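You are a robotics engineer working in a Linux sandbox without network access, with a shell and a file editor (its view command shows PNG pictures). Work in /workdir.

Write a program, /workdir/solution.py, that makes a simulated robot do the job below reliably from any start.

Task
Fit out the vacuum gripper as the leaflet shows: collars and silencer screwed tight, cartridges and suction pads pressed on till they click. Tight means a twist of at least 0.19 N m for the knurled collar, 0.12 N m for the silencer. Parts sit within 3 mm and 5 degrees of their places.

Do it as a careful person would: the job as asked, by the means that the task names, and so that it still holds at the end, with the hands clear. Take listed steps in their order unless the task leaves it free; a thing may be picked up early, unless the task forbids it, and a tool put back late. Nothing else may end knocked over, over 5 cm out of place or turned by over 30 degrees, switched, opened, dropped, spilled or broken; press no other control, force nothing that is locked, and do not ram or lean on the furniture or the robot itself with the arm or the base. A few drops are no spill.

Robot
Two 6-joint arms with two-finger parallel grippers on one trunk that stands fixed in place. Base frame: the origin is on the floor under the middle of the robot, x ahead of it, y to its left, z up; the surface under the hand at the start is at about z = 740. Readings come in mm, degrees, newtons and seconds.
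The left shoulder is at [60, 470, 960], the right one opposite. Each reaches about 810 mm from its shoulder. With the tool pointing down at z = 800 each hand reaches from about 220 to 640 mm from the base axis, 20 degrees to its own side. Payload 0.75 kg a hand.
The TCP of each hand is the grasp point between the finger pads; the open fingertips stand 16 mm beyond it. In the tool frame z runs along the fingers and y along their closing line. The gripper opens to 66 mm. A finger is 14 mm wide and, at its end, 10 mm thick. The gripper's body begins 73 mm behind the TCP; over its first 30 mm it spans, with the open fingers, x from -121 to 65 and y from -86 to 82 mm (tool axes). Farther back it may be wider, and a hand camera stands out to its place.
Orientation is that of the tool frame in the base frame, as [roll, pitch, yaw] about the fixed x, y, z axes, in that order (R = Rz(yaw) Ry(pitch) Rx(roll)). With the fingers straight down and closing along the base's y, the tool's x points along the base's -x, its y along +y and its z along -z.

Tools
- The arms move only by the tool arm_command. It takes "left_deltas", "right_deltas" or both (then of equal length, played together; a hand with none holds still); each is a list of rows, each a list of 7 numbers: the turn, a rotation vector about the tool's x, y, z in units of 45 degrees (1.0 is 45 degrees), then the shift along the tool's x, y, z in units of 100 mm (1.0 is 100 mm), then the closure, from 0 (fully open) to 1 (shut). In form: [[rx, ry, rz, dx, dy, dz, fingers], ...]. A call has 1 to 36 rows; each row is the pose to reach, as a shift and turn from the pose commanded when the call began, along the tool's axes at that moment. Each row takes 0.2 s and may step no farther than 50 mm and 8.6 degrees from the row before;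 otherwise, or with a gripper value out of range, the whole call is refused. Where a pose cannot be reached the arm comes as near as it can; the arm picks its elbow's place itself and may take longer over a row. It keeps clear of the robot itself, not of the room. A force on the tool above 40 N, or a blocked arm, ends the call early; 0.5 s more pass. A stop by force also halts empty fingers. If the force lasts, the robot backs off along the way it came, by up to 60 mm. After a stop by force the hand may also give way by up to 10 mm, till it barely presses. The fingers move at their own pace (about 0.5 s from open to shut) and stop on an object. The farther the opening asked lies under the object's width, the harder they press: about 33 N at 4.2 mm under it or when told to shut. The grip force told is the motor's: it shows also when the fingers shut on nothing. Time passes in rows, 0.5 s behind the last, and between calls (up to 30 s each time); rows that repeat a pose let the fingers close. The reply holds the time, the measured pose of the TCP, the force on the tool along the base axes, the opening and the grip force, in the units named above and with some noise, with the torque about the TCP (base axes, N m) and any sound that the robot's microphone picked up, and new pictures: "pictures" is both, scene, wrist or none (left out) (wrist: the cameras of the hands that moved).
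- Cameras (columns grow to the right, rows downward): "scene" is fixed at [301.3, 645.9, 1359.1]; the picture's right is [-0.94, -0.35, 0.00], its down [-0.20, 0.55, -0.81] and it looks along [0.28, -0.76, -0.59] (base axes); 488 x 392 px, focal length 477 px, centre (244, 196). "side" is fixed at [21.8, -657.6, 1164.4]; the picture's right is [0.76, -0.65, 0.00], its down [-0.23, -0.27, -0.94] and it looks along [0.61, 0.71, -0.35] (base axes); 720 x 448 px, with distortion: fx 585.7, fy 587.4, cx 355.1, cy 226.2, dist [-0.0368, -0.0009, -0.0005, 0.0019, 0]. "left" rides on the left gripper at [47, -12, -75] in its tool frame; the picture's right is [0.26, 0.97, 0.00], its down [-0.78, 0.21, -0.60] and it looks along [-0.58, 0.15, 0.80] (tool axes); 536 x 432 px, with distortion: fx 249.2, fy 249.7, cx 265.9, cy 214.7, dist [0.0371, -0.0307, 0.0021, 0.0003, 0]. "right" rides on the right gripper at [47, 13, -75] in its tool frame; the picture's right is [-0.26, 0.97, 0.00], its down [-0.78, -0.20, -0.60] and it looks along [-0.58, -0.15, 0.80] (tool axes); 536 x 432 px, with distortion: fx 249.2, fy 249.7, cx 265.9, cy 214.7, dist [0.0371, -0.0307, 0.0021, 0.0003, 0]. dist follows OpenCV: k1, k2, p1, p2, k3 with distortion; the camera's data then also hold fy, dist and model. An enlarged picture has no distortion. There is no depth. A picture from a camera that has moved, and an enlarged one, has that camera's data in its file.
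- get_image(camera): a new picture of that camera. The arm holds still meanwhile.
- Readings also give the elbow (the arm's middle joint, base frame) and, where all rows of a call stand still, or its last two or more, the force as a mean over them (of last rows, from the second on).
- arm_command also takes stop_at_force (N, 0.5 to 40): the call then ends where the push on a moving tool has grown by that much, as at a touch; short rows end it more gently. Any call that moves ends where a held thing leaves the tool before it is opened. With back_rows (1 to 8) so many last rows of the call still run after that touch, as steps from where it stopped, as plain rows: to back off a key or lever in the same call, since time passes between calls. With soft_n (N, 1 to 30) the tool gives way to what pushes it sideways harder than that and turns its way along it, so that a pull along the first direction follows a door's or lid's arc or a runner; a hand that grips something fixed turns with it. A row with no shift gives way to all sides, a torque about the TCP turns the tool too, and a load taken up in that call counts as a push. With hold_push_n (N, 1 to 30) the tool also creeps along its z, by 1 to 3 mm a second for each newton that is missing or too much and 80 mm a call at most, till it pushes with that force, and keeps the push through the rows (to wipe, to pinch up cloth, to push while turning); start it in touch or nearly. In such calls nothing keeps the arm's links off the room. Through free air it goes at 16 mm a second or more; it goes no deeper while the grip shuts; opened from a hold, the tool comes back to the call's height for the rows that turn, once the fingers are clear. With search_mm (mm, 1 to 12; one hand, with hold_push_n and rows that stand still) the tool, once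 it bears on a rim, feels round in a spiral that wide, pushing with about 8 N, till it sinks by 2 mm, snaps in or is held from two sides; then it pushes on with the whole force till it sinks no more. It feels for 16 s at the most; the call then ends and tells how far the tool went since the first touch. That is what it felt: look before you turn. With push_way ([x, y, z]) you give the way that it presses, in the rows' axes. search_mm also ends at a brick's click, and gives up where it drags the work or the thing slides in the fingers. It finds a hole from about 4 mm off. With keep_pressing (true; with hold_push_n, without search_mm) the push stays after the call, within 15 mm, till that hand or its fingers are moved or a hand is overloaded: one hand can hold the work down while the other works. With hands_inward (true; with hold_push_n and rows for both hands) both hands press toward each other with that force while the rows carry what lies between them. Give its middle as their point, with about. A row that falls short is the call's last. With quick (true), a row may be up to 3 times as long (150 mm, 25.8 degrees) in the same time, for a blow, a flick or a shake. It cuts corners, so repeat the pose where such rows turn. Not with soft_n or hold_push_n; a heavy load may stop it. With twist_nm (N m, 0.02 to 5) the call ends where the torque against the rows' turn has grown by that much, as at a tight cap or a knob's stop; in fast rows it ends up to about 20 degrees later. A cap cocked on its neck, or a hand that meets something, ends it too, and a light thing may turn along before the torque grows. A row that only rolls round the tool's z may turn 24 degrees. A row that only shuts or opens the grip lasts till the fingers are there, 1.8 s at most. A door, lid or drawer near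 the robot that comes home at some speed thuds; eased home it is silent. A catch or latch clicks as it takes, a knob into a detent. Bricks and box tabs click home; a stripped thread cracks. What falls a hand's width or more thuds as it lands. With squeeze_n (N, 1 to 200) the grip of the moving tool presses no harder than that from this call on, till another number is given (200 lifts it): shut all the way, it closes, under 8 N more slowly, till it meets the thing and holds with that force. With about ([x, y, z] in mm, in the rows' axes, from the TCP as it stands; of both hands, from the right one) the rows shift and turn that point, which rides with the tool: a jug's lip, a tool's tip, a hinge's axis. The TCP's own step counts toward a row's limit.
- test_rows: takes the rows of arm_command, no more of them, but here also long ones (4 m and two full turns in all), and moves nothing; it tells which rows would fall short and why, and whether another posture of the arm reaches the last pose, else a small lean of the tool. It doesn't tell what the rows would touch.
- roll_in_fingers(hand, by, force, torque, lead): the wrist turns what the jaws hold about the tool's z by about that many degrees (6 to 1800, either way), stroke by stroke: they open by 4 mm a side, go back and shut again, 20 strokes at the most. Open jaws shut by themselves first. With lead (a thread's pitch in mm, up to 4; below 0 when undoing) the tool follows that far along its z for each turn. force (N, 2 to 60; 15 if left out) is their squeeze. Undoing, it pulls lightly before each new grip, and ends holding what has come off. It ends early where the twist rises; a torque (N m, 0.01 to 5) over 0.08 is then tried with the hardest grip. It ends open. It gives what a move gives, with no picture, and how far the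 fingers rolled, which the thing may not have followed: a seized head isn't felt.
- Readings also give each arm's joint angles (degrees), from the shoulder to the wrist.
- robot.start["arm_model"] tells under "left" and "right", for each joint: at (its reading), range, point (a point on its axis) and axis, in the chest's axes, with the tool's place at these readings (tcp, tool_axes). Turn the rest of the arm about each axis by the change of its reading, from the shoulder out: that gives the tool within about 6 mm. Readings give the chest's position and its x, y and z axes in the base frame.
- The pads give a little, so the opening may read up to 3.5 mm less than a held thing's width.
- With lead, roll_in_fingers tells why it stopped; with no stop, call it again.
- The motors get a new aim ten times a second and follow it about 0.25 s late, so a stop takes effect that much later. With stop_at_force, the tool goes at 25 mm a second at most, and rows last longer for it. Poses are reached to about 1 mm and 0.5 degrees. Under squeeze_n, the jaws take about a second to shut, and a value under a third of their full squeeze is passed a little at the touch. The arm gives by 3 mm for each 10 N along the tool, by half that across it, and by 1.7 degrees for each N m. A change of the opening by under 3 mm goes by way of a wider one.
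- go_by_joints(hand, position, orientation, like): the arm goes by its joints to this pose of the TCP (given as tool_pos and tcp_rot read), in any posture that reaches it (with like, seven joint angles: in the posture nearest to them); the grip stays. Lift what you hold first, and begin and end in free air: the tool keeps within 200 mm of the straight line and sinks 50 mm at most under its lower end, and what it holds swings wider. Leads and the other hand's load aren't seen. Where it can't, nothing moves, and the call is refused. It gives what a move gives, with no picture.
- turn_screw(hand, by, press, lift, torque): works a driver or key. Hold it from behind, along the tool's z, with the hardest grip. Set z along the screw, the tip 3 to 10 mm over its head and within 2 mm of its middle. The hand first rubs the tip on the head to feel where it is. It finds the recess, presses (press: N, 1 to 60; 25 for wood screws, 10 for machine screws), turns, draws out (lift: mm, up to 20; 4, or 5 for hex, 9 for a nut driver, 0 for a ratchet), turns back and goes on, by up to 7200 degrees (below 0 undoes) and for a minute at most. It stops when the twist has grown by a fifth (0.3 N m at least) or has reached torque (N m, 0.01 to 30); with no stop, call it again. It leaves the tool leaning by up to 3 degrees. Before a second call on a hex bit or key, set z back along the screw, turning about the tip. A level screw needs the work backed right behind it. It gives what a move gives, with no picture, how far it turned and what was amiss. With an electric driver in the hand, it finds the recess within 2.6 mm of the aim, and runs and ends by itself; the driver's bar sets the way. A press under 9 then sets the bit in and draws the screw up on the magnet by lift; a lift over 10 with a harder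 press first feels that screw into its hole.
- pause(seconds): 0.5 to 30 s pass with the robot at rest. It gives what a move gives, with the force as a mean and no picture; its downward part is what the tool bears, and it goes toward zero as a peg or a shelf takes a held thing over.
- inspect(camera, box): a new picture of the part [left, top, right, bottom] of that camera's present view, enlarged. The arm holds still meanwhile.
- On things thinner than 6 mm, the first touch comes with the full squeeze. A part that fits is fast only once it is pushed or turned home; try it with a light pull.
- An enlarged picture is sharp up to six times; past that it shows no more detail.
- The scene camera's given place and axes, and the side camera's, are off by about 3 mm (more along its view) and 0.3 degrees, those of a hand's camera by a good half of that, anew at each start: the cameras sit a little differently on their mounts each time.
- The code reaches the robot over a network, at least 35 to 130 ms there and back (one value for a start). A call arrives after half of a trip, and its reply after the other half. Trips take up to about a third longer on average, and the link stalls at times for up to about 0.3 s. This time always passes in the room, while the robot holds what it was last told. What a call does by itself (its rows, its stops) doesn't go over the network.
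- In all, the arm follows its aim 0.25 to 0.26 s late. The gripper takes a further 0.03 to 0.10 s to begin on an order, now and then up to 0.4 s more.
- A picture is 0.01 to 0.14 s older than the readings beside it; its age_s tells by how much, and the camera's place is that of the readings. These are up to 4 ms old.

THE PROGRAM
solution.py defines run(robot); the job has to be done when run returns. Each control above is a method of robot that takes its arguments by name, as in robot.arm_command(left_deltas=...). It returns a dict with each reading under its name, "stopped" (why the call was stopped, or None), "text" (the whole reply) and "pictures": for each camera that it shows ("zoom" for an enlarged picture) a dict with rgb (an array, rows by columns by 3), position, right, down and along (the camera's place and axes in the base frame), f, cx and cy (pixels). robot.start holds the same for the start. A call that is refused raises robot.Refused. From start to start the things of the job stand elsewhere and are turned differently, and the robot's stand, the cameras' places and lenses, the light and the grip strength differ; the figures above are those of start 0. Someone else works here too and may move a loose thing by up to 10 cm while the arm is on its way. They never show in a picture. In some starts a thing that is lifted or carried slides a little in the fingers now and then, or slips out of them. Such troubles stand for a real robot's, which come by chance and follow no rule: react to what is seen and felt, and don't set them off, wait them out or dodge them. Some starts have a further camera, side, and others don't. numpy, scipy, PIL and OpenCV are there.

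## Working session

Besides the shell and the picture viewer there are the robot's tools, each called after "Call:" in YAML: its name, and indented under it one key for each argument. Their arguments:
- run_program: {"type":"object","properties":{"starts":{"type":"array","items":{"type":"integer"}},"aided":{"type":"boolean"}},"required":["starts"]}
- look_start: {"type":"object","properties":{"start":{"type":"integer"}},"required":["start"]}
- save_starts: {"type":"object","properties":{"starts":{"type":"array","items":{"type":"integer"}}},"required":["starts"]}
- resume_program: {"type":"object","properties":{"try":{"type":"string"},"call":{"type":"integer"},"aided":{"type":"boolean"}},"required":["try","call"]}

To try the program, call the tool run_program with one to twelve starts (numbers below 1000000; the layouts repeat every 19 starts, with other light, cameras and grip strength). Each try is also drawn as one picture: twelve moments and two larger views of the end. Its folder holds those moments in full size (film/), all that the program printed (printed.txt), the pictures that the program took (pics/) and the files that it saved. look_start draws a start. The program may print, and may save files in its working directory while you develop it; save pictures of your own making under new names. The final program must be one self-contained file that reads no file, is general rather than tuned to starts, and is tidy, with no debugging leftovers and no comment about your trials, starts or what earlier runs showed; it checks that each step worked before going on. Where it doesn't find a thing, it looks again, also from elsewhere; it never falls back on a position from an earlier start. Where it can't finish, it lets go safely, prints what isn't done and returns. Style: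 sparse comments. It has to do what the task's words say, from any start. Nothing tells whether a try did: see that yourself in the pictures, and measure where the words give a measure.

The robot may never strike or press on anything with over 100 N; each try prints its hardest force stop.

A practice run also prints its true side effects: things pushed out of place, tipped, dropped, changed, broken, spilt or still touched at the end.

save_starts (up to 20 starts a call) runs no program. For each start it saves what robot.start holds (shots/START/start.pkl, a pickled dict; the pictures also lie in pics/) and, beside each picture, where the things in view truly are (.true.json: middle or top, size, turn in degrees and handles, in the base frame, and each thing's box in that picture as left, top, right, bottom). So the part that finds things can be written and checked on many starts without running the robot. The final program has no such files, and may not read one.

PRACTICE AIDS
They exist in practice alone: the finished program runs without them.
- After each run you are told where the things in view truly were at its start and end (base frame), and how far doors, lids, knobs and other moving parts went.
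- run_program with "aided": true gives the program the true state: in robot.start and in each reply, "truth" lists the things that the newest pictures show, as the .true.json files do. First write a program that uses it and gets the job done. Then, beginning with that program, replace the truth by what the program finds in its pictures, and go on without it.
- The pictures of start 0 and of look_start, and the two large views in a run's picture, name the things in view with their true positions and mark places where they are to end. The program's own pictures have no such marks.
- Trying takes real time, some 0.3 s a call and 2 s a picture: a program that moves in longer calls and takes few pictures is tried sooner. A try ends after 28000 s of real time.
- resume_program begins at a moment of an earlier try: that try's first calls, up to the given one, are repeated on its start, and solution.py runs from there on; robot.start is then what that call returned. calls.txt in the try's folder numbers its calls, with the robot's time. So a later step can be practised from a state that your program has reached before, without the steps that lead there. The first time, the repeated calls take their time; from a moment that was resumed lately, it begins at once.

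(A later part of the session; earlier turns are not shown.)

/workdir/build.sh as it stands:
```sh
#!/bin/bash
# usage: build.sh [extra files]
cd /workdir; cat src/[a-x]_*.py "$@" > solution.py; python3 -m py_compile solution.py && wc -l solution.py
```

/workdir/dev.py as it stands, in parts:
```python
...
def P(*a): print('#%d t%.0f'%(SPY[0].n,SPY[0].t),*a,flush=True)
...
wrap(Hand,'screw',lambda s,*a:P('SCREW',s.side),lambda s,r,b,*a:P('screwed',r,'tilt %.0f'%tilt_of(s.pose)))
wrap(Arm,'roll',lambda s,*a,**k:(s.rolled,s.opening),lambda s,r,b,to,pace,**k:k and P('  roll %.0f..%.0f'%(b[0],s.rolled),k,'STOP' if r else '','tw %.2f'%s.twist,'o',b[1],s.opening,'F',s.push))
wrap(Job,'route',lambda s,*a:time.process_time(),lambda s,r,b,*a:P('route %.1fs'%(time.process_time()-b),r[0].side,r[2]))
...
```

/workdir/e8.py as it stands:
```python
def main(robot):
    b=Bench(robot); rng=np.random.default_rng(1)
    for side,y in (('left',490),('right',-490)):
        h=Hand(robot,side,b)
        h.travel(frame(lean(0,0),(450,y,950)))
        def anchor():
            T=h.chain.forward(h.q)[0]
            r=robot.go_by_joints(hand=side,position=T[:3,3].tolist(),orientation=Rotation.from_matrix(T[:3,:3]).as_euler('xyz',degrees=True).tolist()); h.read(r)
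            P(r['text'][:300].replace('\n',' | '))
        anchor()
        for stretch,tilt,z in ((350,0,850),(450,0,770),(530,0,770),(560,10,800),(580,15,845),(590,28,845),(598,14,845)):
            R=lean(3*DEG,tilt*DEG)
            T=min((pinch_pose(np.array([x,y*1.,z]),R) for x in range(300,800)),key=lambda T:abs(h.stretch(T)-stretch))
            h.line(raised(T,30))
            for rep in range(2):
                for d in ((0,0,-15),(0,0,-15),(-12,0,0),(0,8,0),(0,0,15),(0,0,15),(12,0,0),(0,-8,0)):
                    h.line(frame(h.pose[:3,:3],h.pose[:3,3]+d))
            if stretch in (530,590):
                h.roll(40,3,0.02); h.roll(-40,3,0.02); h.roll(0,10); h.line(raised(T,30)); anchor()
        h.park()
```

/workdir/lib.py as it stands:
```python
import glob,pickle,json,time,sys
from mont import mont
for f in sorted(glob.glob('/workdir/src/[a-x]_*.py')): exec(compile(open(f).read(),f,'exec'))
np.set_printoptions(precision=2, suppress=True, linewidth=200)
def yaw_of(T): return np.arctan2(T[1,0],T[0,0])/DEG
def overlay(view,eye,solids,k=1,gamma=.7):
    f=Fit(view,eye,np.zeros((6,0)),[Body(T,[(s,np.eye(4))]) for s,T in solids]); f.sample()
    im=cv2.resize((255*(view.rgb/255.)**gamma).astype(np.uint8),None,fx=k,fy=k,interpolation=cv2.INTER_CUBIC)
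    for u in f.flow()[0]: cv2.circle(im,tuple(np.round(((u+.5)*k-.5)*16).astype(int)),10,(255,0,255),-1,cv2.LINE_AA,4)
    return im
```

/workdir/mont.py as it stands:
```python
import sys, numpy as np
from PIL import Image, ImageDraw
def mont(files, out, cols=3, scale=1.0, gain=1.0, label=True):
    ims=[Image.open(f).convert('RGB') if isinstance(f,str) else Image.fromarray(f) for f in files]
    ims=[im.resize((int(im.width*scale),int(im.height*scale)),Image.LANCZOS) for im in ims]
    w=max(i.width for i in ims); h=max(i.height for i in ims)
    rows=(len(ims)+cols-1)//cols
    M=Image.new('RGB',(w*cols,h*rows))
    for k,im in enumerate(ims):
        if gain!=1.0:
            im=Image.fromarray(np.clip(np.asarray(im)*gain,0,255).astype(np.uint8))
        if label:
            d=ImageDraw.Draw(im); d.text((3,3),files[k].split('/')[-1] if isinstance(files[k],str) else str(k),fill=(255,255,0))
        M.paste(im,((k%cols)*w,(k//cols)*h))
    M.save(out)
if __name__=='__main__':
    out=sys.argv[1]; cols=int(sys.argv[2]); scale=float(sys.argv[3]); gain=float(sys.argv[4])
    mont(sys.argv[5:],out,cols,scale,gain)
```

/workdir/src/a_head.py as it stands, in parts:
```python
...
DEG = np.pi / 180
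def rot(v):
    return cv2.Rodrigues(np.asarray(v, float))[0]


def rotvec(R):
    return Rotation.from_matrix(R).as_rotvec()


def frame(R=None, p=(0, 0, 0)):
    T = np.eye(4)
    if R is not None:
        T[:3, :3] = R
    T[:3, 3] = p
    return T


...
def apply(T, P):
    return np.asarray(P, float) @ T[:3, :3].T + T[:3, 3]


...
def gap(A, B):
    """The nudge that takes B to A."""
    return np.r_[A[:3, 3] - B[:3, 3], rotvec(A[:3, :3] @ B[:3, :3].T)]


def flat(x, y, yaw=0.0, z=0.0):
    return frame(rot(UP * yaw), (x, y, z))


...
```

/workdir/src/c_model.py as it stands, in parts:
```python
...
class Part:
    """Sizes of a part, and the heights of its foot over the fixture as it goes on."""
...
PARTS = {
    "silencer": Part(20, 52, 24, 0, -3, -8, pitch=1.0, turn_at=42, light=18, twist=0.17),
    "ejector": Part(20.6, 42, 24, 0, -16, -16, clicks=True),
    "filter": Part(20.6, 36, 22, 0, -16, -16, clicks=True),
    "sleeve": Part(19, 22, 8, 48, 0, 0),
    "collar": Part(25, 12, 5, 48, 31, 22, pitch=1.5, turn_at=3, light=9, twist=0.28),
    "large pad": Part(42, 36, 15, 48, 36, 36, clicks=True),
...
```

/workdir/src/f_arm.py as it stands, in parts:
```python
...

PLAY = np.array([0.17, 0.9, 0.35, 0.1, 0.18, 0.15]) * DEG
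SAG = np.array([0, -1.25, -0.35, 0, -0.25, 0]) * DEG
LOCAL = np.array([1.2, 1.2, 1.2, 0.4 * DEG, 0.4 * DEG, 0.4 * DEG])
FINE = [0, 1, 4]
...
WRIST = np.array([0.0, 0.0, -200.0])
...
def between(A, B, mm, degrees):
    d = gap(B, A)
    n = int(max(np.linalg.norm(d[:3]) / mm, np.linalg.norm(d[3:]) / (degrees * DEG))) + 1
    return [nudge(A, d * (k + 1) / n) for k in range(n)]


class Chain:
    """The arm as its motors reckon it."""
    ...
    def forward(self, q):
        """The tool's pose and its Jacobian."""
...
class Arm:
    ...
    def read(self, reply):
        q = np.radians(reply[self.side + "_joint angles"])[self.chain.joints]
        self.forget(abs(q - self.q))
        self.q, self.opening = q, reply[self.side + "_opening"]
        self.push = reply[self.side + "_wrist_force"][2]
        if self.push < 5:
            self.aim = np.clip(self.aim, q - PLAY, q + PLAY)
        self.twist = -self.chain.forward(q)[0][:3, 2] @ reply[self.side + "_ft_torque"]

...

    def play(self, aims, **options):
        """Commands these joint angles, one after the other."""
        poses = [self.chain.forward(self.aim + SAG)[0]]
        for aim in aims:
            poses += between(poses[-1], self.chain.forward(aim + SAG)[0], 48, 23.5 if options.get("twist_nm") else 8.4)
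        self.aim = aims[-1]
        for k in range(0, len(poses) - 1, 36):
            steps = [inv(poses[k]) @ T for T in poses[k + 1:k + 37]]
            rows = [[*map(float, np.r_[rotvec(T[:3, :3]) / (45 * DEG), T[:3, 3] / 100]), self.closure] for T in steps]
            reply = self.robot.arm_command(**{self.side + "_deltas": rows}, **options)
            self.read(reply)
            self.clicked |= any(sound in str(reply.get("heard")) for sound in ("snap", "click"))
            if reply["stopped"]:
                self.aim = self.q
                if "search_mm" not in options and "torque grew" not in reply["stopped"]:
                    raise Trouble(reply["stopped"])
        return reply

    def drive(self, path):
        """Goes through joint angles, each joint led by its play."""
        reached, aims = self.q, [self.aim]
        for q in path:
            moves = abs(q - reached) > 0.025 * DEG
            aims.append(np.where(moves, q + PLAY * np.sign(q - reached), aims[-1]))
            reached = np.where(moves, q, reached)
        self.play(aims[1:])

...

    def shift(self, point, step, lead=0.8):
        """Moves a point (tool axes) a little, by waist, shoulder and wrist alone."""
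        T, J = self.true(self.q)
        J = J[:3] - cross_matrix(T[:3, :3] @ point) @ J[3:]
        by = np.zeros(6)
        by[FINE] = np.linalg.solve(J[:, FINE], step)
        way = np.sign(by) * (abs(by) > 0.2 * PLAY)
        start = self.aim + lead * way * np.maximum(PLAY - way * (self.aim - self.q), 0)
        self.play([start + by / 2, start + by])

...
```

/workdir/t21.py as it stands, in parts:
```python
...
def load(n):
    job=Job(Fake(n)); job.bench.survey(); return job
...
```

Call:
run_program:
  starts: [0,9]

```text
start 0: the program ran to its end; ended at 63 s after 54 calls; force stops 0; side effects: none; picture: runs/015_start0/film.png
truly, at the start (base frame, mm): spacer sleeve middle [654.0, 229.0, 765.0], turned 86.0 degrees; spacer sleeve middle [649.0, 169.0, 765.0], turned 86.0 degrees; spacer sleeve middle [598.0, 233.0, 765.0], turned 86.0 degrees; spacer sleeve middle [594.0, 173.0, 765.0], turned 86.0 degrees; knurled collar middle [542.0, 237.0, 760.0], turned 86.0 degrees; large suction pad middle [536.0, -201.0, 772.0], turned 79.0 degrees; knurled collar middle [538.0, 177.0, 760.0], turned 86.0 degrees; large suction pad middle [450.0, -257.0, 772.0], turned 79.0 degrees; knurled collar middle [486.0, 241.0, 760.0], turned 86.0 degrees; small suction pad middle [522.0, -272.0, 772.0], turned 79.0 degrees; knurled collar middle [482.0, 181.0, 760.0], turned 86.0 degrees; small suction pad middle [464.0, -186.0, 772.0], turned 79.0 degrees; silencer middle [612.0, -253.0, 784.0], turned 79.0 degrees; ejector cartridge middle [621.0, -206.0, 771.0], turned 79.0 degrees; filter cartridge middle [602.0, -300.0, 768.0], turned 79.0 degrees; pad board middle [533.0, -237.0, 753.0], turned -101.0 degrees
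truly, at the end (base frame, mm): spacer sleeve middle [654.0, 229.0, 765.0], turned 86.0 degrees; spacer sleeve middle [649.0, 169.0, 765.0], turned 86.0 degrees; spacer sleeve middle [598.0, 233.0, 765.0], turned 86.0 degrees; spacer sleeve middle [594.0, 173.0, 765.0], turned 86.0 degrees; knurled collar middle [542.0, 237.0, 760.0], turned 86.0 degrees; large suction pad middle [536.0, -201.0, 772.0], turned 79.0 degrees; knurled collar middle [538.0, 177.0, 760.0], turned 86.0 degrees; large suction pad middle [450.0, -257.0, 772.0], turned 79.0 degrees; knurled collar middle [486.0, 241.0, 760.0], turned 86.0 degrees; small suction pad middle [522.0, -272.0, 772.0], turned 79.0 degrees; knurled collar middle [482.0, 181.0, 760.0], turned 86.0 degrees; small suction pad middle [464.0, -186.0, 772.0], turned 79.0 degrees; silencer middle [612.0, -253.0, 784.0], turned 79.0 degrees; ejector cartridge middle [621.0, -206.0, 771.0], turned 79.0 degrees; filter cartridge middle [602.0, -300.0, 768.0], turned 79.0 degrees; sleeve board middle [568.0, 205.0, 750.0], turned -94.0 degrees
  ~~~~~~^^^^^^^^^^^
  File "solution.py", line 1300, in g
    if after: after(self,r,b,*a,**k)
              ~~~~~^^^^^^^^^^^^^^^^^
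TypeError: <lambda>() takes 5 positional arguments but 6 were given

start 9: the program ran to its end; ended at 61 s after 54 calls; force stops 0; side effects: none; picture: runs/015_start9/film.png
truly, at the start (base frame, mm): spacer sleeve middle [586.0, 256.0, 765.0], turned 80.0 degrees; spacer sleeve middle [576.0, 197.0, 765.0], turned 80.0 degrees; spacer sleeve middle [531.0, 266.0, 765.0], turned 80.0 degrees; spacer sleeve middle [521.0, 207.0, 765.0], turned 80.0 degrees; knurled collar middle [476.0, 276.0, 760.0], turned 80.0 degrees; large suction pad middle [533.0, -161.0, 772.0], turned 77.0 degrees; knurled collar middle [466.0, 217.0, 760.0], turned 80.0 degrees; large suction pad middle [445.0, -215.0, 772.0], turned 77.0 degrees; knurled collar middle [421.0, 286.0, 760.0], turned 80.0 degrees; small suction pad middle [517.0, -231.0, 772.0], turned 77.0 degrees; knurled collar middle [411.0, 226.0, 760.0], turned 80.0 degrees; small suction pad middle [461.0, -145.0, 772.0], turned 77.0 degrees; silencer middle [607.0, -215.0, 784.0], turned 77.0 degrees; ejector cartridge middle [618.0, -168.0, 771.0], turned 77.0 degrees; filter cartridge middle [596.0, -262.0, 768.0], turned 77.0 degrees; pad board middle [529.0, -197.0, 753.0], turned -103.0 degrees
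truly, at the end (base frame, mm): spacer sleeve middle [586.0, 256.0, 765.0], turned 80.0 degrees; spacer sleeve middle [576.0, 197.0, 765.0], turned 80.0 degrees; spacer sleeve middle [531.0, 266.0, 765.0], turned 80.0 degrees; spacer sleeve middle [521.0, 207.0, 765.0], turned 80.0 degrees; knurled collar middle [476.0, 276.0, 760.0], turned 80.0 degrees; large suction pad middle [533.0, -161.0, 772.0], turned 77.0 degrees; knurled collar middle [466.0, 217.0, 760.0], turned 80.0 degrees; large suction pad middle [445.0, -215.0, 772.0], turned 77.0 degrees; knurled collar middle [421.0, 286.0, 760.0], turned 80.0 degrees; small suction pad middle [517.0, -231.0, 772.0], turned 77.0 degrees; knurled collar middle [411.0, 226.0, 760.0], turned 80.0 degrees; small suction pad middle [461.0, -145.0, 772.0], turned 77.0 degrees; silencer middle [607.0, -215.0, 784.0], turned 77.0 degrees; ejector cartridge middle [618.0, -168.0, 771.0], turned 77.0 degrees; filter cartridge middle [596.0, -262.0, 768.0], turned 77.0 degrees; sleeve board middle [499.0, 241.0, 750.0], turned -100.0 degrees
  ~~~~~~^^^^^^^^^^^
  File "solution.py", line 1300, in g
    if after: after(self,r,b,*a,**k)
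              ~~~~~^^^^^^^^^^^^^^^^^
TypeError: <lambda>() takes 5 positional arguments but 6 were given
```

```bash
cd /workdir; python3 - <<'E'
s=open('dev.py').read()
s=s.replace("lambda s,r,b,to,pace,**k:k and P('  roll %.0f..%.0f'%(b[0],s.rolled),k,","lambda s,r,b,to,pace,*k:k and P('  roll %.0f..%.0f'%(b[0],s.rolled),k,")
open('dev.py','w').write(s)
E
./build.sh dev.py e8.py; cat runs/015_start0/out.txt | head -5
```

```text
1349 solution.py
#2 t4 t: 3.6 | left_tool_pos: [449.4, 490.4, 946.5] | left_tcp_rot: [179.5, -0.3, -180.0] | left_wrist_force: [-0.7, -0.5, 2.1] | left_ft_torque: [-0.01, -0.03, 0.0] | left_opening: 66.1 | left_finger_force: 0.0 | left_joint angles: [-2.7, 9.5, 0.0, 99.8, -0.6, 71.2, -2.6] | left_elbow: [166.7, 473.4, 1247.2] | right_tool_
Traceback (most recent call last):
  File "solution.py", line 1326, in run
    try: main(SPY[0])
         ~~~~^^^^^^^^
```

Call:
run_program:
  starts: [0]

```text
start 0: the program ran to its end; ended at 331 s after 264 calls; force stops 0; side effects: none; picture: runs/016_start0/film.png
truly, at the start (base frame, mm): spacer sleeve middle [654.0, 229.0, 765.0], turned 86.0 degrees; spacer sleeve middle [649.0, 169.0, 765.0], turned 86.0 degrees; spacer sleeve middle [598.0, 233.0, 765.0], turned 86.0 degrees; spacer sleeve middle [594.0, 173.0, 765.0], turned 86.0 degrees; knurled collar middle [542.0, 237.0, 760.0], turned 86.0 degrees; large suction pad middle [536.0, -201.0, 772.0], turned 79.0 degrees; knurled collar middle [538.0, 177.0, 760.0], turned 86.0 degrees; large suction pad middle [450.0, -257.0, 772.0], turned 79.0 degrees; knurled collar middle [486.0, 241.0, 760.0], turned 86.0 degrees; small suction pad middle [522.0, -272.0, 772.0], turned 79.0 degrees; knurled collar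 middle [482.0, 181.0, 760.0], turned 86.0 degrees; small suction pad middle [464.0, -186.0, 772.0], turned 79.0 degrees; silencer middle [612.0, -253.0, 784.0], turned 79.0 degrees; ejector cartridge middle [621.0, -206.0, 771.0], turned 79.0 degrees; filter cartridge middle [602.0, -300.0, 768.0], turned 79.0 degrees; pad board middle [533.0, -237.0, 753.0], turned -101.0 degrees
truly, at the end (base frame, mm): spacer sleeve middle [654.0, 229.0, 765.0], turned 86.0 degrees; spacer sleeve middle [649.0, 169.0, 765.0], turned 86.0 degrees; spacer sleeve middle [598.0, 233.0, 765.0], turned 86.0 degrees; spacer sleeve middle [594.0, 173.0, 765.0], turned 86.0 degrees; knurled collar middle [542.0, 237.0, 760.0], turned 86.0 degrees; large suction pad middle [536.0, -201.0, 772.0], turned 79.0 degrees; knurled collar middle [538.0, 177.0, 760.0], turned 86.0 degrees; large suction pad middle [450.0, -257.0, 772.0], turned 79.0 degrees; knurled collar middle [486.0, 241.0, 760.0], turned 86.0 degrees; small suction pad middle [522.0, -272.0, 772.0], turned 79.0 degrees; knurled collar middle [482.0, 181.0, 760.0], turned 86.0 degrees; small suction pad middle [464.0, -186.0, 772.0], turned 79.0 degrees; silencer middle [612.0, -253.0, 784.0], turned 79.0 degrees; ejector cartridge middle [621.0, -206.0, 771.0], turned 79.0 degrees; filter cartridge middle [602.0, -300.0, 768.0], turned 79.0 degrees; brown mailer front wall middle [405.0, -670.0, 741.0], turned to 0.0 degrees (shut 90.0, open 0.0)
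truly, parts that move: brown mailer left inner wall turns from 90 (shut) to 0 (open) degrees: -0 at the start, -0 to -0 on the way, -0 at the end; brown mailer left front ear turns from 90 (shut) to 0 (open) degrees: -0 at the start, -0 to -0 on the way, -0 at the end; brown mailer left back ear turns from 90 (shut) to 0 (open) degrees: 0 at the start, 0 to 0 on the way, 0 at the end; brown mailer left lid wing turns from 90 (shut) to 0 (open) degrees: 0 at the start, 0 to 0 on the way, 0 at the end; brown mailer front wall turns from 90 (shut) to 0 (open) degrees: 0 at the start, 0 to 0 on the way, 0 at the end
```

```bash
cd /workdir; cat > t29.py <<'E'
from lib import *
def track(run,h):
    m,L,_,E=pickle.load(open(f'runs/{run}/log.pkl','rb')); st=E[0]
    ch=Chain(m[h],frame(np.transpose(st["chest axes"]), [0,0,960]))
    def ik(T,q):
        for _ in range(30):
            at,J=ch.forward(q); e=gap(T,at); s=np.linalg.lstsq(J,e,rcond=None)[0]; q=np.clip(q+s*min(1,.1/max(abs(s).max(),1e-9)),*ch.range.T)
            if abs(s).max()<1e-6: break
        return q
    q=np.radians(st[h+'_joint angles'])[ch.joints]; C=ch.forward(q)[0]; qc=q; out=[]
    for n,nm,k,r in L:
        if nm=='go_by_joints' and k['hand']==h: C=frame(Rotation.from_euler('xyz',k['orientation'],degrees=True).as_matrix(),k['position']); tag='GO'
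        elif h+'_deltas' in k:
            row=np.array(k[h+'_deltas'][-1]); C=C@frame(rot(row[:3]*45*DEG),row[3:6]*100); tag='S' if r.get('stopped') else ''
        else: continue
        q0,qc0=q,qc; q=np.radians(r[h+'_joint angles'])[ch.joints]
        if tag=='S': C=C@flat(0,0,rotvec(C[:3,:3].T@ch.forward(q)[0][:3,:3])[2])
        qc=ik(C,q.copy())
        out.append(dict(n=n,q=q/DEG,qc=qc/DEG,dq=(q-q0)/DEG,dc=(qc-qc0)/DEG,F=r[h+'_wrist_force'],tag=tag,stretch=np.linalg.norm(apply(ch.forward(q)[0],WRIST)-ch.points[1]),d=gap(C,ch.forward(q)[0])))
    return out
if __name__=='__main__':
    np.set_printoptions(precision=2,suppress=True,linewidth=200,formatter={'float':lambda x:'%5.2f'%x})
    for d in track(sys.argv[1],sys.argv[2]):
        if int(sys.argv[3])<=d['n']<=int(sys.argv[4]): print(d['n'],'%.0f'%d['stretch'],'dq',d['dq'][[0,1,2,4]],'off',(d['qc']-d['q']),d['d'][:3],d['tag'])
E
python3 t29.py 016_start0 left 1 132 | awk 'NR<14 || (NR>36 && NR<64) || NR>84'
```

```text
1 434 dq [-53.00  1.40 26.70 -28.80] off [-0.08  0.15  0.16 -0.97 -0.12  0.30] [-0.58  3.70 -1.73] 
2 434 dq [ 0.00  0.20  0.10  0.00] off [ 0.00 -0.19 -0.09 -0.00 -0.02  0.00] [ 0.56  0.03  1.75] GO
3 361 dq [-0.90 -6.10 18.40 -12.60] off [ 0.14 -1.37  0.09 -0.13 -0.53  0.43] [ 2.66 -0.25  7.55] 
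4 353 dq [ 0.10  1.30  1.70 -3.20] off [ 0.03  0.35 -0.32  0.07 -0.23 -0.17] [ 2.45 -0.22 -0.61] 
5 345 dq [ 0.00  1.90  1.80 -3.60] off [ 0.03  0.20 -0.56 -0.03  0.16 -0.17] [ 2.89  0.10  1.15] 
6 333 dq [-0.10 -2.20  2.90 -0.70] off [-0.03 -1.14 -0.23 -0.03 -0.19 -0.20] [ 4.00  0.52  7.28] 
7 333 dq [-1.30  0.40  0.00  0.10] off [-0.17  0.04 -0.76  0.13  0.09 -0.22] [ 4.66  1.01  2.84] 
8 338 dq [-0.20 -2.20 -1.20  3.20] off [ 0.02 -1.11 -0.70  0.03 -0.03 -0.02] [ 6.13  0.32  9.20] 
9 343 dq [ 0.00 -2.20 -1.10  3.00] off [ 0.02 -0.94 -0.98  0.03  0.17 -0.02] [ 6.46  0.36  9.58] 
10 355 dq [ 0.30  2.60 -2.90  0.50] off [ 0.05 -0.22 -0.62  0.13  0.20 -0.04] [ 3.45 -0.40  4.02] 
11 355 dq [ 1.30 -0.20  0.00  0.10] off [ 0.24 -1.32 -0.16  0.06  0.10  0.04] [ 2.07 -1.44  8.28] 
12 352 dq [ 0.10  2.20  0.90 -2.80] off [ 0.15 -0.20  0.25  0.06 -0.29  0.04] [-0.26 -1.02  0.12] 
13 347 dq [ 0.00  2.20  1.10 -2.60] off [ 0.15 -0.07  0.28  0.06 -0.61 -0.06] [ 0.37 -1.00 -0.80] 
37 534 dq [ 0.40 12.60 -26.30 13.30] off [ 0.27 -0.71 -0.29 -0.14 -0.22  0.47] [ 4.20 -1.91  7.97] 
38 532 dq [ 0.10  1.70  0.50 -2.00] off [ 0.17 -0.47 -0.09 -0.04 -0.09  0.27] [ 2.19 -1.38  4.73] 
39 531 dq [ 0.00  1.60  0.40 -1.90] off [ 0.17 -0.27 -0.16 -0.04 -0.11  0.27] [ 2.19 -1.37  3.23] 
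40 519 dq [ 0.00 -2.20  4.70 -2.20] off [-0.11 -2.03 -0.21 -0.05 -0.29 -0.26] [ 8.37  1.50 19.34] 
41 519 dq [-0.70  0.10  0.00 -0.10] off [-0.29 -0.26 -0.91 -0.06  0.23 -0.42] [ 5.31  3.13  6.47] 
42 520 dq [ 0.00 -1.60 -0.30  1.70] off [-0.29 -1.93 -0.90  0.15  0.33 -0.33] [ 9.22  2.67 21.77] 
43 521 dq [-0.20 -1.40 -0.40  1.90] off [-0.09 -2.03 -1.00  0.15  0.30 -0.13] [ 9.56  0.90 23.14] 
44 530 dq [ 0.00  1.90 -3.60  1.60] off [ 0.12  0.25 -1.96  0.04  0.93  0.04] [ 7.07 -0.90  7.13] 
45 531 dq [ 1.00  0.00 -0.10  0.40] off [-0.02 -1.62 -1.03  0.05  0.11  0.09] [ 9.34  0.33 19.89] 
46 530 dq [-0.10  1.40  0.40 -1.90] off [ 0.09  0.16 -0.98 -0.15  0.18  0.29] [ 4.55 -0.15  3.11] 
47 530 dq [ 0.00  1.60  0.00 -1.50] off [ 0.09  0.04 -0.71 -0.15 -0.14  0.29] [ 4.51 -0.14  2.88] 
48 519 dq [-0.10 -2.00  4.10 -2.10] off [-0.17 -1.94 -0.24  0.04 -0.32 -0.05] [ 8.35  1.72 18.63] 
49 519 dq [-1.10  0.00  0.00 -0.20] off [ 0.00 -0.07 -1.08 -0.06  0.31 -0.22] [ 5.61  0.49  5.56] 
50 520 dq [ 0.00 -1.30 -0.40  1.90] off [ 0.00 -2.07 -0.97  0.15  0.21 -0.33] [10.65  0.13 23.37] 
51 522 dq [ 0.00 -1.20 -0.90  2.10] off [ 0.00 -2.31 -0.64  0.15  0.08 -0.33] [ 9.08  0.04 24.01] 
52 534 dq [ 0.00  2.00 -4.40  2.00] off [ 0.21 -0.11 -1.37  0.04  0.57 -0.05] [ 5.97 -1.71  7.62] 
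53 533 dq [ 1.10  0.00  0.10  0.20] off [-0.04 -1.99 -0.62  0.05 -0.07 -0.17] [ 8.51  0.52 21.42] 
54 534 dq [ 0.00 -0.30 -0.10 -0.10] off [-0.04 -1.69 -0.52  0.05  0.03 -0.57] [ 6.82  0.45 18.19] 
55 534 dq [ 0.00 -0.20 -0.20  0.10] off [-0.04 -1.49 -0.32  0.05 -0.07 -0.17] [ 5.55  0.40 15.38] 
56 534 dq [ 0.00  0.00  0.00  0.00] off [-0.04 -1.49 -0.32  0.05 -0.07 -0.47] [ 5.55  0.40 15.38] 
57 532 dq [ 0.10 -0.60  0.80 -0.40] off [ 0.21 -2.09 -0.39  0.26 -0.15  0.19] [ 7.61 -2.50 21.31] 
58 532 dq [ 0.00  0.30  0.20  0.00] off [ 0.00 -0.29 -0.20 -0.10 -0.01  0.00] [ 1.86  0.39  3.62] GO
59 565 dq [ 0.10  6.30 -14.80  0.00] off [ 0.24 -0.59 -0.30 -0.06 -0.50  0.33] [ 4.56 -2.07  8.05] 
60 561 dq [ 0.10  2.80  1.70 -2.80] off [ 0.13 -0.46 -0.88 -0.06  0.40  0.32] [ 4.51 -1.03  9.22] 
61 561 dq [ 0.00  3.40  0.00 -1.60] off [ 0.13 -0.86  0.22  0.05 -0.09  0.22] [ 2.16 -1.41  7.53] 
62 549 dq [ 0.00 -1.20  5.90 -2.90] off [-0.15 -2.46 -0.01  0.04 -0.06  0.03] [ 9.17  1.67 24.16] 
63 549 dq [-1.00 -0.10  0.10  0.00] off [ 0.02 -0.51 -0.68 -0.01  0.32  0.18] [ 4.81  0.14  8.28] 
85 582 dq [ 0.00  0.00  2.80 -2.50] off [ 0.12 -0.10 -0.44  0.06 -0.38  0.21] [ 3.09 -1.41  4.17] 
86 578 dq [ 0.00  0.30  2.70 -2.90] off [ 0.12  0.10 -0.75  0.06  0.09  0.00] [ 2.61 -1.44  3.51] 
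87 566 dq [ 0.10 -3.10  6.90 -3.20] off [-0.25 -2.20 -0.12  0.06 -0.31 -0.10] [ 4.69  2.62 24.56] 
88 567 dq [-1.10  0.10 -0.20  0.30] off [ 0.03 -0.45 -0.66  0.09 -0.21  0.11] [ 4.28 -0.43  8.99] 
89 569 dq [ 0.00 -0.80 -1.30  2.30] off [ 0.02 -2.13 -0.99  0.09  0.01  0.11] [ 6.46 -0.30 28.84] 
90 573 dq [ 0.00 -0.40 -2.00  2.50] off [ 0.02 -2.38 -0.77  0.09 -0.07  0.11] [ 5.34 -0.33 30.24] 
91 583 dq [ 0.00  3.20 -6.60  2.80] off [ 0.13  0.22 -1.98  0.09  0.83  0.23] [ 4.08 -1.59  8.98] 
92 583 dq [ 0.80  0.00 -0.10  0.30] off [ 0.13 -1.66 -1.02 -0.06  0.10  0.17] [ 4.76 -1.14 24.23] 
93 597 dq [ 0.10  8.50 -11.80 -9.60] off [ 0.07 -0.73 -0.40 -0.19 -0.58 -0.07] [ 3.83 -0.11 12.51] 
94 595 dq [ 0.00  1.10  2.00 -3.00] off [ 0.06 -0.50  0.06  0.01 -0.25  0.26] [ 1.38 -0.74  5.92] 
95 593 dq [ 0.00  1.40  1.90 -2.30] off [ 0.06 -0.42 -0.01  0.00 -0.59  0.31] [ 2.71 -0.69  5.92] 
96 582 dq [-0.10 -3.40  8.80 -4.30] off [-0.13 -2.65  0.54 -0.04 -0.87  0.06] [ 5.90  1.82 28.71] 
97 582 dq [-1.10  0.00 -0.40  0.20] off [ 0.10 -0.76  0.05 -0.07 -0.64  0.15] [ 3.45 -0.86  9.45] 
98 582 dq [ 0.00 -1.40  0.00  1.30] off [ 0.10 -2.16 -1.12 -0.07  0.14  0.09] [ 7.61 -0.67 32.58] 
99 584 dq [-0.10 -1.30 -1.00  2.00] off [ 0.20 -2.11 -1.44 -0.07  0.27 -0.01] [ 7.38 -1.85 34.13] 
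100 596 dq [ 0.10  4.70 -10.30  4.70] off [ 0.16 -0.18 -1.57  0.04  0.67 -0.13] [ 3.25 -1.82 11.77] 
101 595 dq [ 0.80 -0.20  0.60 -0.20] off [ 0.18 -1.93 -1.43 -0.37  0.37  0.25] [ 5.86 -0.84 32.27] 
102 592 dq [ 0.00 -0.30  2.90 -2.70] off [ 0.17  0.46 -1.84  0.03  0.47  0.11] [ 4.19 -1.94  6.31] 
103 590 dq [ 0.10  0.80  2.30 -2.50] off [ 0.07  0.29 -1.79  0.00  0.44  0.12] [ 4.79 -0.63  8.05] 
104 578 dq [ 0.00 -3.70  8.60 -4.40] off [-0.18 -2.19 -0.86  0.06  0.20 -0.13] [ 7.21  2.20 30.85] 
105 578 dq [-0.80  0.10 -0.20  0.00] off [-0.18 -0.39 -1.50  0.11  0.45 -0.22] [ 5.62  2.05 13.86] 
106 579 dq [ 0.00 -1.10 -0.90  2.00] off [-0.18 -2.06 -1.62  0.15  0.42 -0.28] [ 8.41  2.05 34.26] 
107 582 dq [ 0.00 -0.70 -1.50  2.30] off [-0.18 -2.27 -1.40  0.18  0.28 -0.34] [ 7.49  1.88 35.56] 
108 593 dq [ 0.10  4.50 -9.30  4.40] off [ 0.11  0.03 -2.16  0.11  0.88 -0.20] [ 4.51 -1.46 12.98] 
109 594 dq [ 0.90  0.10 -0.40  0.20] off [ 0.04 -2.02 -0.77 -0.12  0.20 -0.14] [ 4.78  0.03 28.88] 
110 593 dq [ 0.00 -0.20  0.40 -0.30] off [ 0.04 -1.82 -1.17  0.28  0.50 -0.44] [ 4.91 -1.16 28.73] 
111 595 dq [ 0.00 -0.10 -1.10  0.80] off [ 0.04 -1.72 -0.07 -0.02 -0.30 -0.04] [ 3.50 -0.33 21.35] 
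112 594 dq [ 0.00 -0.10  0.80 -0.30] off [ 0.04 -1.62 -0.87  0.28 -0.00 -0.64] [ 5.12 -1.18 25.11] 
113 595 dq [ 0.00 -0.90 -1.30  1.20] off [ 0.19 -2.44 -0.94  0.07  0.02 -0.03] [ 5.23 -2.29 35.48] 
114 595 dq [ 0.10  0.30  0.50 -0.20] off [-0.10 -0.30 -0.48 -0.00  0.18  0.00] [ 1.36  1.22  6.54] GO
115 598 dq [-0.50  1.40 -3.90 17.50] off [-0.14 -0.21 -1.43  0.12  0.69  0.02] [ 2.58  1.18 10.33] 
116 595 dq [-0.10  1.30  4.00 -3.30] off [-0.03  0.11 -1.64  0.01  0.65  0.12] [ 3.70  0.46  8.00] 
117 593 dq [-0.10  2.20  1.10 -1.90] off [ 0.07 -0.29 -0.34 -0.09 -0.10  0.32] [ 2.53 -0.35  5.11] 
118 582 dq [-0.30 -2.80  8.90 -4.20] off [-0.01 -2.58  0.26 -0.10 -0.61  0.18] [ 8.19  0.79 26.23] 
119 581 dq [-0.80 -0.10  0.70 -0.60] off [-0.26 -0.55 -1.39  0.21  0.47 -0.60] [ 6.41  2.41 13.32] 
120 582 dq [ 0.00 -1.20 -0.90  1.90] off [-0.26 -2.33 -1.07  0.22  0.33 -0.50] [ 9.38  2.59 30.71] 
121 586 dq [-0.10 -0.50 -2.30  2.90] off [-0.16 -2.86 -0.06  0.22 -0.48 -0.40] [ 8.26  1.47 31.09] 
122 596 dq [ 0.10  4.00 -8.90  4.00] off [ 0.04  0.38 -2.66  0.10  1.22  0.08] [ 4.94 -0.54 10.40] 
123 599 dq [ 1.10  0.60 -2.90  2.00] off [-0.26 -2.23  1.38  0.10 -1.35 -0.04] [ 4.27  2.60 17.08] 
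124 596 dq [ 0.00  0.60  3.20 -3.70] off [-0.25 -0.35 -0.29  0.10  0.14 -0.04] [ 1.51  2.43  5.41] 
125 595 dq [ 0.00  1.80  0.40 -1.30] off [-0.25 -1.19  1.09  0.00 -0.91 -0.04] [ 1.98  2.74  7.17] 
126 583 dq [-0.10 -4.00  9.80 -4.90] off [-0.21 -2.96  0.90  0.00 -0.81 -0.07] [ 7.29  2.45 26.76] 
127 582 dq [-0.80 -0.20  0.80 -0.50] off [-0.25 -0.84 -0.83  0.29  0.16 -0.45] [ 5.88  1.97 13.36] 
128 583 dq [ 0.00 -1.70 -0.20  1.70] off [-0.26 -2.19 -1.07  0.10  0.16 -0.35] [ 9.94  2.93 29.20] 
129 584 dq [-0.10 -1.60 -0.90  1.70] off [-0.16 -2.11 -0.91  0.10  0.33 -0.25] [ 7.49  1.79 27.42] 
130 597 dq [ 0.00  5.10 -10.90  5.40] off [ 0.14 -0.72 -0.44  0.09 -0.01 -0.05] [ 3.47 -1.59 10.26] 
131 596 dq [ 1.00 -0.60  1.00 -0.50] off [-0.10 -2.10 -1.07  0.09  0.31 -0.07] [ 7.52  1.05 28.84] 
132 377 dq [-58.80 -83.80 82.10  7.50] off [ 0.19 -1.39 -0.24 -0.06  0.54  0.19] [-0.99 -3.02  7.36] 
```

```bash
cd /workdir; cat > t30.py <<'E'
from t29 import *
np.set_printoptions(precision=2,suppress=True,linewidth=200,formatter={'float':lambda x:'%5.2f'%x})
for run,h in [('016_start0','left'),('016_start0','right'),('015_start9','left')]:
    o=track(run,h); k=[i for i,d in enumerate(o) if d['tag']=='GO'][0]; o=o[k+1:]
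    print(run,h)
    for lo,hi in ((300,400),(400,500),(500,545),(545,575),(575,588)):
        s=''
        for j in range(6):
            for sg in (-1,1):
                v=[(d['qc']-d['q'])[j] for d in o if lo<d['stretch']<hi and .6<sg*d['dq'][j] and abs(d['dq']).max()<5]
                s+=(' %5.2f±%.2f'%(np.mean(v),np.std(v)) if v else ' '*11)
            s+=' |'
        print(lo,s)
E
python3 t30.py; grep -n "torque grew" -B1 -A3 runs/013_start0/calls.txt | cut -c1-260 | head -12
```

```text
016_start0 left
300  -0.25±0.07  0.17±0.07 | -1.21±0.18  0.02±0.21 | -0.68±0.16 -0.03±0.36 |                       | -0.30±0.27  0.00±0.12 | -0.38±0.16 -0.02±0.07 |
400  -0.06±0.14  0.02±0.17 | -1.80±0.13 -0.15±0.11 | -0.57±0.22 -0.08±0.14 |                       | -0.23±0.22  0.08±0.24 | -0.18±0.37  0.07±0.29 |
500  -0.15±0.15 -0.03±0.01 | -2.06±0.12 -0.07±0.25 | -1.32±0.54 -0.28±0.08 |                       | -0.13±0.16  0.40±0.28 | -0.32±0.10 -0.04±0.13 |
545  -0.04±0.06  0.03±0.04 | -2.44±0.24 -0.56±0.18 | -0.38±0.55  0.13±1.01 |                       | -0.32±0.48 -0.10±0.32 |  0.06±0.11  0.13±0.13 |
575  -0.14±0.15  0.12±0.01 | -2.23±0.17            | -1.00±0.52 -0.70±0.35 |                       |  0.03±0.29  0.18±0.25 | -0.18±0.25  0.19±0.02 |
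016_start0 right
300  -0.15±0.18  0.13±0.05 | -1.10±0.15 -0.15±0.09 | -0.75±0.10 -0.02±0.11 |                       | -0.20±0.14 -0.04±0.15 | -0.27±0.36  0.01±0.12 |
400  -0.06±0.00 -0.09±0.04 | -1.90±0.20 -0.30±0.12 | -0.47±0.36  0.06±0.22 |                       | -0.29±0.17  0.12±0.22 | -0.19±0.01 -0.16±0.14 |
500  -0.20±0.13  0.03±0.00 | -2.24±0.14 -0.30±0.16 | -0.64±0.25 -0.21±0.47 |                       | -0.02±0.21  0.16±0.17 | -0.04±0.13  0.20±0.03 |
545  -0.12±0.03 -0.02±0.06 | -2.22±0.24 -0.09±0.45 | -1.03±0.36  0.33±0.66 |                       | -0.34±0.37  0.20±0.24 | -0.27±0.00 -0.71±1.17 |
575              0.15±0.06 | -2.21±0.26 -0.41±0.25 | -0.65±0.71 -0.85±0.91 |                       |  0.27±0.62  0.04±0.45 |             0.15±0.26 |
015_start9 left
300  -0.24±0.05  0.31±0.10 | -1.41±0.13 -0.07±0.10 | -0.76±0.12  0.03±0.16 |                       | -0.19±0.13  0.04±0.13 | -0.09±0.19  0.43±0.20 |
400  -0.08±0.05 -0.07±0.05 | -1.97±0.06 -0.22±0.12 | -0.98±0.20  0.15±0.24 |                       | -0.27±0.22  0.21±0.17 | -0.25±0.01 -0.16±0.00 |
500  -0.15±0.04  0.03±0.03 | -2.36±0.12 -0.34±0.16 | -1.09±0.49  0.49±0.20 |                       | -0.32±0.21  0.27±0.35 | -0.27±0.04  0.02±0.04 |
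545                        |                       |                       |                       |                       |                       |
575                        |                       |                       |                       |                       |                       |
```

```bash
cd /workdir; for s in 0 6 12 1 3; do echo "-- $s"; grep "gauge" runs/013_start$s/out.txt | sed -E 's/^#([0-9]+) t[0-9]+ +gauge /\1 /; s/ d\[.*//; s/true //' | awk '{printf "%s | ", $0} NR%3==0{print ""}'; echo; done | cut -c1-250
```

```text
-- 0
53 0.71 n64 -2.9 home -8 silencer [510.0, 20.0, 827.0] | 137 0.59 n64 -5.8 home -8 silencer [510.0, 20.0, 822.0] | 206 0.67 n70 -16.4 home -16 ejector  [510.0, 64.0, 809.0] | 
256 0.75 n69 -16.1 home -16 filter c [510.0, -24.0, 806.0] | 307 0.66 n45 -0.0 home 0 spacer s [560.0, 108.0, 815.0] | 350 0.56 n44 0.4 home 0 spacer s [460.0, 108.0, 815.0] | 
432 0.57 n44 -0.6 home 0 spacer s [560.0, -68.0, 815.0] | 471 0.53 n44 -0.7 home 0 spacer s [460.0, -67.0, 815.0] | 506 0.59 n48 30.3 home 22 knurled  [560.0, 108.0, 841.0] | 
588 0.59 n41 20.8 home 22 knurled  [560.0, 108.0, 832.0] | 630 0.71 n50 31.7 home 22 knurled  [460.0, 108.0, 841.0] | 691 0.74 n45 22.6 home 22 knurled  [460.0, 108.0, 832.0] | 
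757 0.69 n51 30.4 home 22 knurled  [560.0, -68.0, 841.0] | 902 0.52 n53 31.5 home 22 knurled  [460.0, -68.0, 841.0] | 984 0.79 n44 21.6 home 22 knurled  [460.0, -68.0, 832.0] | 
1057 0.79 n74 35.4 home 36 large su [560.0, 108.0, 858.0] | 1130 0.71 n60 35.8 home 36 large su [459.0, 108.0, 858.0] | 1181 0.75 n94 36.0 home 36 small su [560.0, -68.0, 858.0] | 
1229 0.68 n72 35.9 home 36 small su [460.0, -68.0, 858.0] | 
-- 6
45 0.67 n64 -3.2 home -8 silencer [510.0, 20.0, 827.0] | 86 0.70 n63 -6.4 home -8 silencer [510.0, 20.0, 822.0] | 153 0.76 n69 -15.8 home -16 ejector  [510.0, 64.0, 809.0] | 
196 0.73 n69 -15.5 home -16 filter c [510.0, -24.0, 806.0] | 239 0.73 n45 -0.5 home 0 spacer s [560.0, 108.0, 815.0] | 289 0.76 n45 0.4 home 0 spacer s [459.0, 108.0, 815.0] | 
373 0.62 n44 -0.7 home 0 spacer s [560.0, -68.0, 815.0] | 418 0.77 n53 -0.1 home 0 spacer s [460.0, -67.0, 815.0] | 457 0.66 n49 30.9 home 22 knurled  [560.0, 108.0, 841.0] | 
528 0.72 n44 21.5 home 22 knurled  [560.0, 108.0, 832.0] | 565 0.66 n50 31.4 home 22 knurled  [460.0, 108.0, 841.0] | 634 0.78 n44 21.9 home 22 knurled  [460.0, 108.0, 832.0] | 
692 0.62 n51 30.5 home 22 knurled  [560.0, -68.0, 841.0] | 751 0.71 n39 21.2 home 22 knurled  [560.0, -68.0, 832.0] | 810 0.76 n53 31.1 home 22 knurled  [460.0, -68.0, 841.0] | 
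867 0.68 n45 21.8 home 22 knurled  [460.0, -68.0, 832.0] | 937 0.61 n74 36.0 home 36 large su [561.0, 108.0, 858.0] | 1001 0.80 n62 35.8 home 36 large su [460.0, 108.0, 858.0] | 
1054 0.41 n89 37.4 home 36 small su [562.0, -67.0, 858.0] | 1100 0.68 n75 36.4 home 36 small su [460.0, -68.0, 858.0] | 
-- 12
47 0.64 n64 -2.9 home -8 silencer [410.0, 120.0, 827.0] | 85 0.77 n63 -5.4 home -8 silencer [410.0, 120.0, 822.0] | 143 0.75 n69 -15.9 home -16 ejector  [410.0, 164.0, 809.0] | 
182 0.72 n69 -15.8 home -16 filter c [410.0, 76.0, 806.0] | 227 0.78 n44 0.3 home 0 spacer s [460.0, 208.0, 815.0] | 267 0.67 n44 -0.4 home 0 spacer s [360.0, 208.0, 815.0] | 
306 0.76 n44 -0.6 home 0 spacer s [460.0, 32.0, 815.0] | 346 0.75 n44 -1.1 home 0 spacer s [360.0, 32.0, 815.0] | 374 0.73 n50 30.2 home 22 knurled  [460.0, 208.0, 841.0] | 
437 0.81 n41 20.8 home 22 knurled  [460.0, 208.0, 832.0] | 472 0.71 n50 30.9 home 22 knurled  [360.0, 208.0, 841.0] | 535 0.71 n45 22.5 home 22 knurled  [360.0, 208.0, 832.0] | 
572 0.68 n49 30.8 home 22 knurled  [460.0, 32.0, 841.0] | 639 0.78 n44 21.2 home 22 knurled  [460.0, 32.0, 832.0] | 680 0.70 n49 30.0 home 22 knurled  [360.0, 32.0, 841.0] | 
736 0.73 n44 20.9 home 22 knurled  [360.0, 32.0, 832.0] | 803 0.81 n62 36.3 home 36 large su [460.0, 208.0, 858.0] | 869 0.75 n66 36.2 home 36 large su [360.0, 209.0, 858.0] | 
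912 0.59 n92 35.9 home 36 small su [460.0, 32.0, 858.0] | 954 0.60 n81 35.3 home 36 small su [360.0, 32.0, 858.0] | 
-- 1
54 0.75 n64 -1.8 home -8 silencer [410.0, 20.0, 827.0] | 102 0.77 n63 -3.4 home -8 silencer [410.0, 20.0, 822.0] | 
-- 3
```

```bash
cd /workdir; python3 - <<'E'
s=open('src/f_arm.py').read()
s=s.replace('''PLAY = np.array([0.17, 0.9, 0.35, 0.1, 0.18, 0.15]) * DEG
SAG = np.array([0, -1.25, -0.35, 0, -0.25, 0]) * DEG
''','''# Friction lets each joint lag its command by PLAY; its weight adds SAG times as much.
PLAY = np.array([0.16, 0.98, 0.38, 0.1, 0.2, 0.17]) * DEG
SAG = np.array([0, 1.2, 1.0, 0, 0.2, 0])
''')
s=s.replace('''            self.aim = np.clip(self.aim, q - PLAY, q + PLAY)
''','''            self.aim = np.clip(self.aim, q - self.slack(q), q + self.slack(q))
''')
s=s.replace('''    def play(self, aims, **options):
        """Commands these joint angles, one after the other."""
        poses = [self.chain.forward(self.aim + SAG)[0]]
        for aim in aims:
            poses += between(poses[-1], self.chain.forward(aim + SAG)[0], 48, 23.5 if options.get("twist_nm") else 8.4)
''','''    def slack(self, q):
        out = np.hypot(*(apply(self.chain.forward(q)[0], WRIST) - self.chain.points[1])[:2])
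        return PLAY * [1, out / 530, 1, 1, 1, 1]

    def play(self, aims, **options):
        """Commands these joint angles, one after the other."""
        poses, *goals = (self.chain.forward(aim - SAG * self.slack(aim))[0] for aim in [self.aim, *aims])
        poses = [poses]
        for goal in goals:
            poses += between(poses[-1], goal, 48, 23.5 if "twist_nm" in options else 8.4)
''')
s=s.replace("q + PLAY * np.sign(q - reached)","q + self.slack(q) * np.sign(q - reached)")
s=s.replace('''        way = np.sign(by) * (abs(by) > 0.2 * PLAY)
        start = self.aim + lead * way * np.maximum(PLAY - way * (self.aim - self.q), 0)
''','''        slack = self.slack(self.q)
        way = np.sign(by) * (abs(by) > 0.2 * slack)
        start = self.aim + lead * way * np.clip(slack - way * (self.aim - self.q), 0, 2 * slack)
''')
s=s.replace('''        poses, *goals = (self.chain.forward(aim - SAG * self.slack(aim))[0] for aim in [self.aim, *aims])
        poses = [poses]
        for goal in goals:
''','''        goals = [self.chain.forward(aim - SAG * self.slack(aim))[0] for aim in [self.aim, *aims]]
        poses = goals[:1]
        for goal in goals[1:]:
''')
s=s.replace("lead=0.8","lead=0.9")
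open('src/f_arm.py','w').write(s)
s=open('src/c_model.py').read()
s=s.replace("pitch=1.0, turn_at=42","pitch=1.6, turn_at=42").replace('"collar": Part(25, 12, 5,','"collar": Part(25, 12, 2,').replace('"sleeve": Part(19, 22, 8,','"sleeve": Part(19, 22, 6,')
open('src/c_model.py','w').write(s)
E
grep -n "SEEK" runs/013_*/out.txt | cut -c1-330 | head -5; python3 - <<'E'
import pickle
m=pickle.load(open('/workdir/runs/016_start0/log.pkl','rb'))[0]
print(m['left']['range'])
E
ls runs/*/pics/*zoom* 2>/dev/null | head -3; python3 mont.py v/m.png 2 1.6 1 runs/013_start9/film/$(ls runs/013_start9/film | tail -1) runs/013_start0/f0485.jpg 2>&1 | tail -1; ls runs/013_start0 | head -5; ls runs/013_start0/f04* | head -20
```

```text
runs/013_start1/out.txt:58:#128 t239 SEEK t: 239.4 | left_tool_pos: [163.2, 689.3, 1041.7] | left_tcp_rot: [176.0, 1.5, -118.4] | left_wrist_force: [0.1, 1.5, -0.2] | left_mean force: [0.74, 0.94, 0.02] | left_ft_torque: [-0.01, 0.05, 0.02] | left_opening: 32.6 | left_finger_force: 0.0 | left_joint angles: [-61.4, -23.0, 0.0, 11
runs/013_start15/out.txt:397:#855 t1330 SEEK t: 1330.0 | left_tool_pos: [183.0, 692.6, 1048.6] | left_tcp_rot: [175.3, 3.4, -123.1] | left_wrist_force: [-0.1, -0.2, -0.5] | left_mean force: [0.06, -0.1, -0.05] | left_ft_torque: [-0.03, 0.01, 0.01] | left_opening: 37.6 | left_finger_force: 0.0 | left_joint angles: [-57.4, -22.1, 
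runs/013_start2/out.txt:402:#911 t1478 SEEK t: 1477.8 | left_tool_pos: [560.1, 114.3, 874.3] | left_tcp_rot: [-176.6, 13.9, 147.9] | left_wrist_force: [-2.8, 2.6, 0.6] | left_mean force: [3.2, -2.25, 7.7] | left_ft_torque: [-0.07, -0.06, 0.02] | left_opening: 39.8 | left_finger_force: 32.3 | left_joint angles: [34.6, 50.4, 0.0, 
runs/013_start3/out.txt:22:#46 t96 SEEK t: 96.4 | left_tool_pos: [189.4, 683.4, 1048.8] | left_tcp_rot: [-179.8, 1.7, -120.8] | left_wrist_force: [0.6, 0.7, 0.0] | left_mean force: [0.57, 0.82, 0.12] | left_ft_torque: [0.03, 0.02, -0.02] | left_opening: 65.9 | left_finger_force: 0.1 | left_joint angles: [-58.7, -21.8, 0.0, 114.3
runs/013_start4/out.txt:76:#164 t257 SEEK t: 256.8 | left_tool_pos: [187.4, 679.5, 1049.4] | left_tcp_rot: [-179.2, 1.0, -119.7] | left_wrist_force: [0.2, 0.4, 0.2] | left_mean force: [-0.11, 0.08, -0.1] | left_ft_torque: [0.01, -0.03, -0.01] | left_opening: 66.0 | left_finger_force: 0.0 | left_joint angles: [-59.4, -22.1, 0.0, 
[[-175.0, 175.0], [-104.0, 70.0], [0.0, 0.0], [2.0, 178.0], [-175.0, 175.0], [-105.0, 126.0], [-175.0, 175.0]]
runs/002_start0/pics/001_zoom.json
runs/002_start0/pics/001_zoom.png
runs/002_start0/pics/002_zoom.json
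FileNotFoundError: [Errno 2] No such file or directory: 'runs/013_start0/f0485.jpg'
calls.txt
f0007.jpg
f0009.jpg
f0012.jpg
f0014.jpg
runs/013_start0/f0402.jpg
runs/013_start0/f0404.jpg
runs/013_start0/f0432.jpg
runs/013_start0/f0435.jpg
runs/013_start0/f0437.jpg
runs/013_start0/f0446.jpg
runs/013_start0/f0448.jpg
runs/013_start0/f0471.jpg
runs/013_start0/f0473.jpg
runs/013_start0/f0475.jpg
runs/013_start0/f0486.jpg
runs/013_start0/f0488.jpg
```

```bash
cd /workdir; cat runs/002_start0/pics/001_zoom.json; python3 -c "
import cv2;print(cv2.imread('runs/002_start0/pics/001_zoom.png').shape)"; grep -n inspect runs/002_start0/calls.txt | head -3; python3 mont.py v/m.png 2 0.9 1 runs/013_start0/f0471.jpg runs/013_start0/f0475.jpg runs/013_start0/f0486.jpg runs/013_start0/pics/000_scene.png
```

```text
{"position": [21.8, -657.6, 1164.4], "right": [0.7583, -0.6519, 0.0], "down": [-0.2292, -0.2666, -0.9362], "along": [0.6103, 0.7099, -0.3516], "f": 1248.3, "cx": -9.9, "cy": 291.8, "age_s": 0.02}(450, 720, 3)
1:1 0.1 s inspect
2:2 0.1 s inspect
3:3 0.2 s inspect
```

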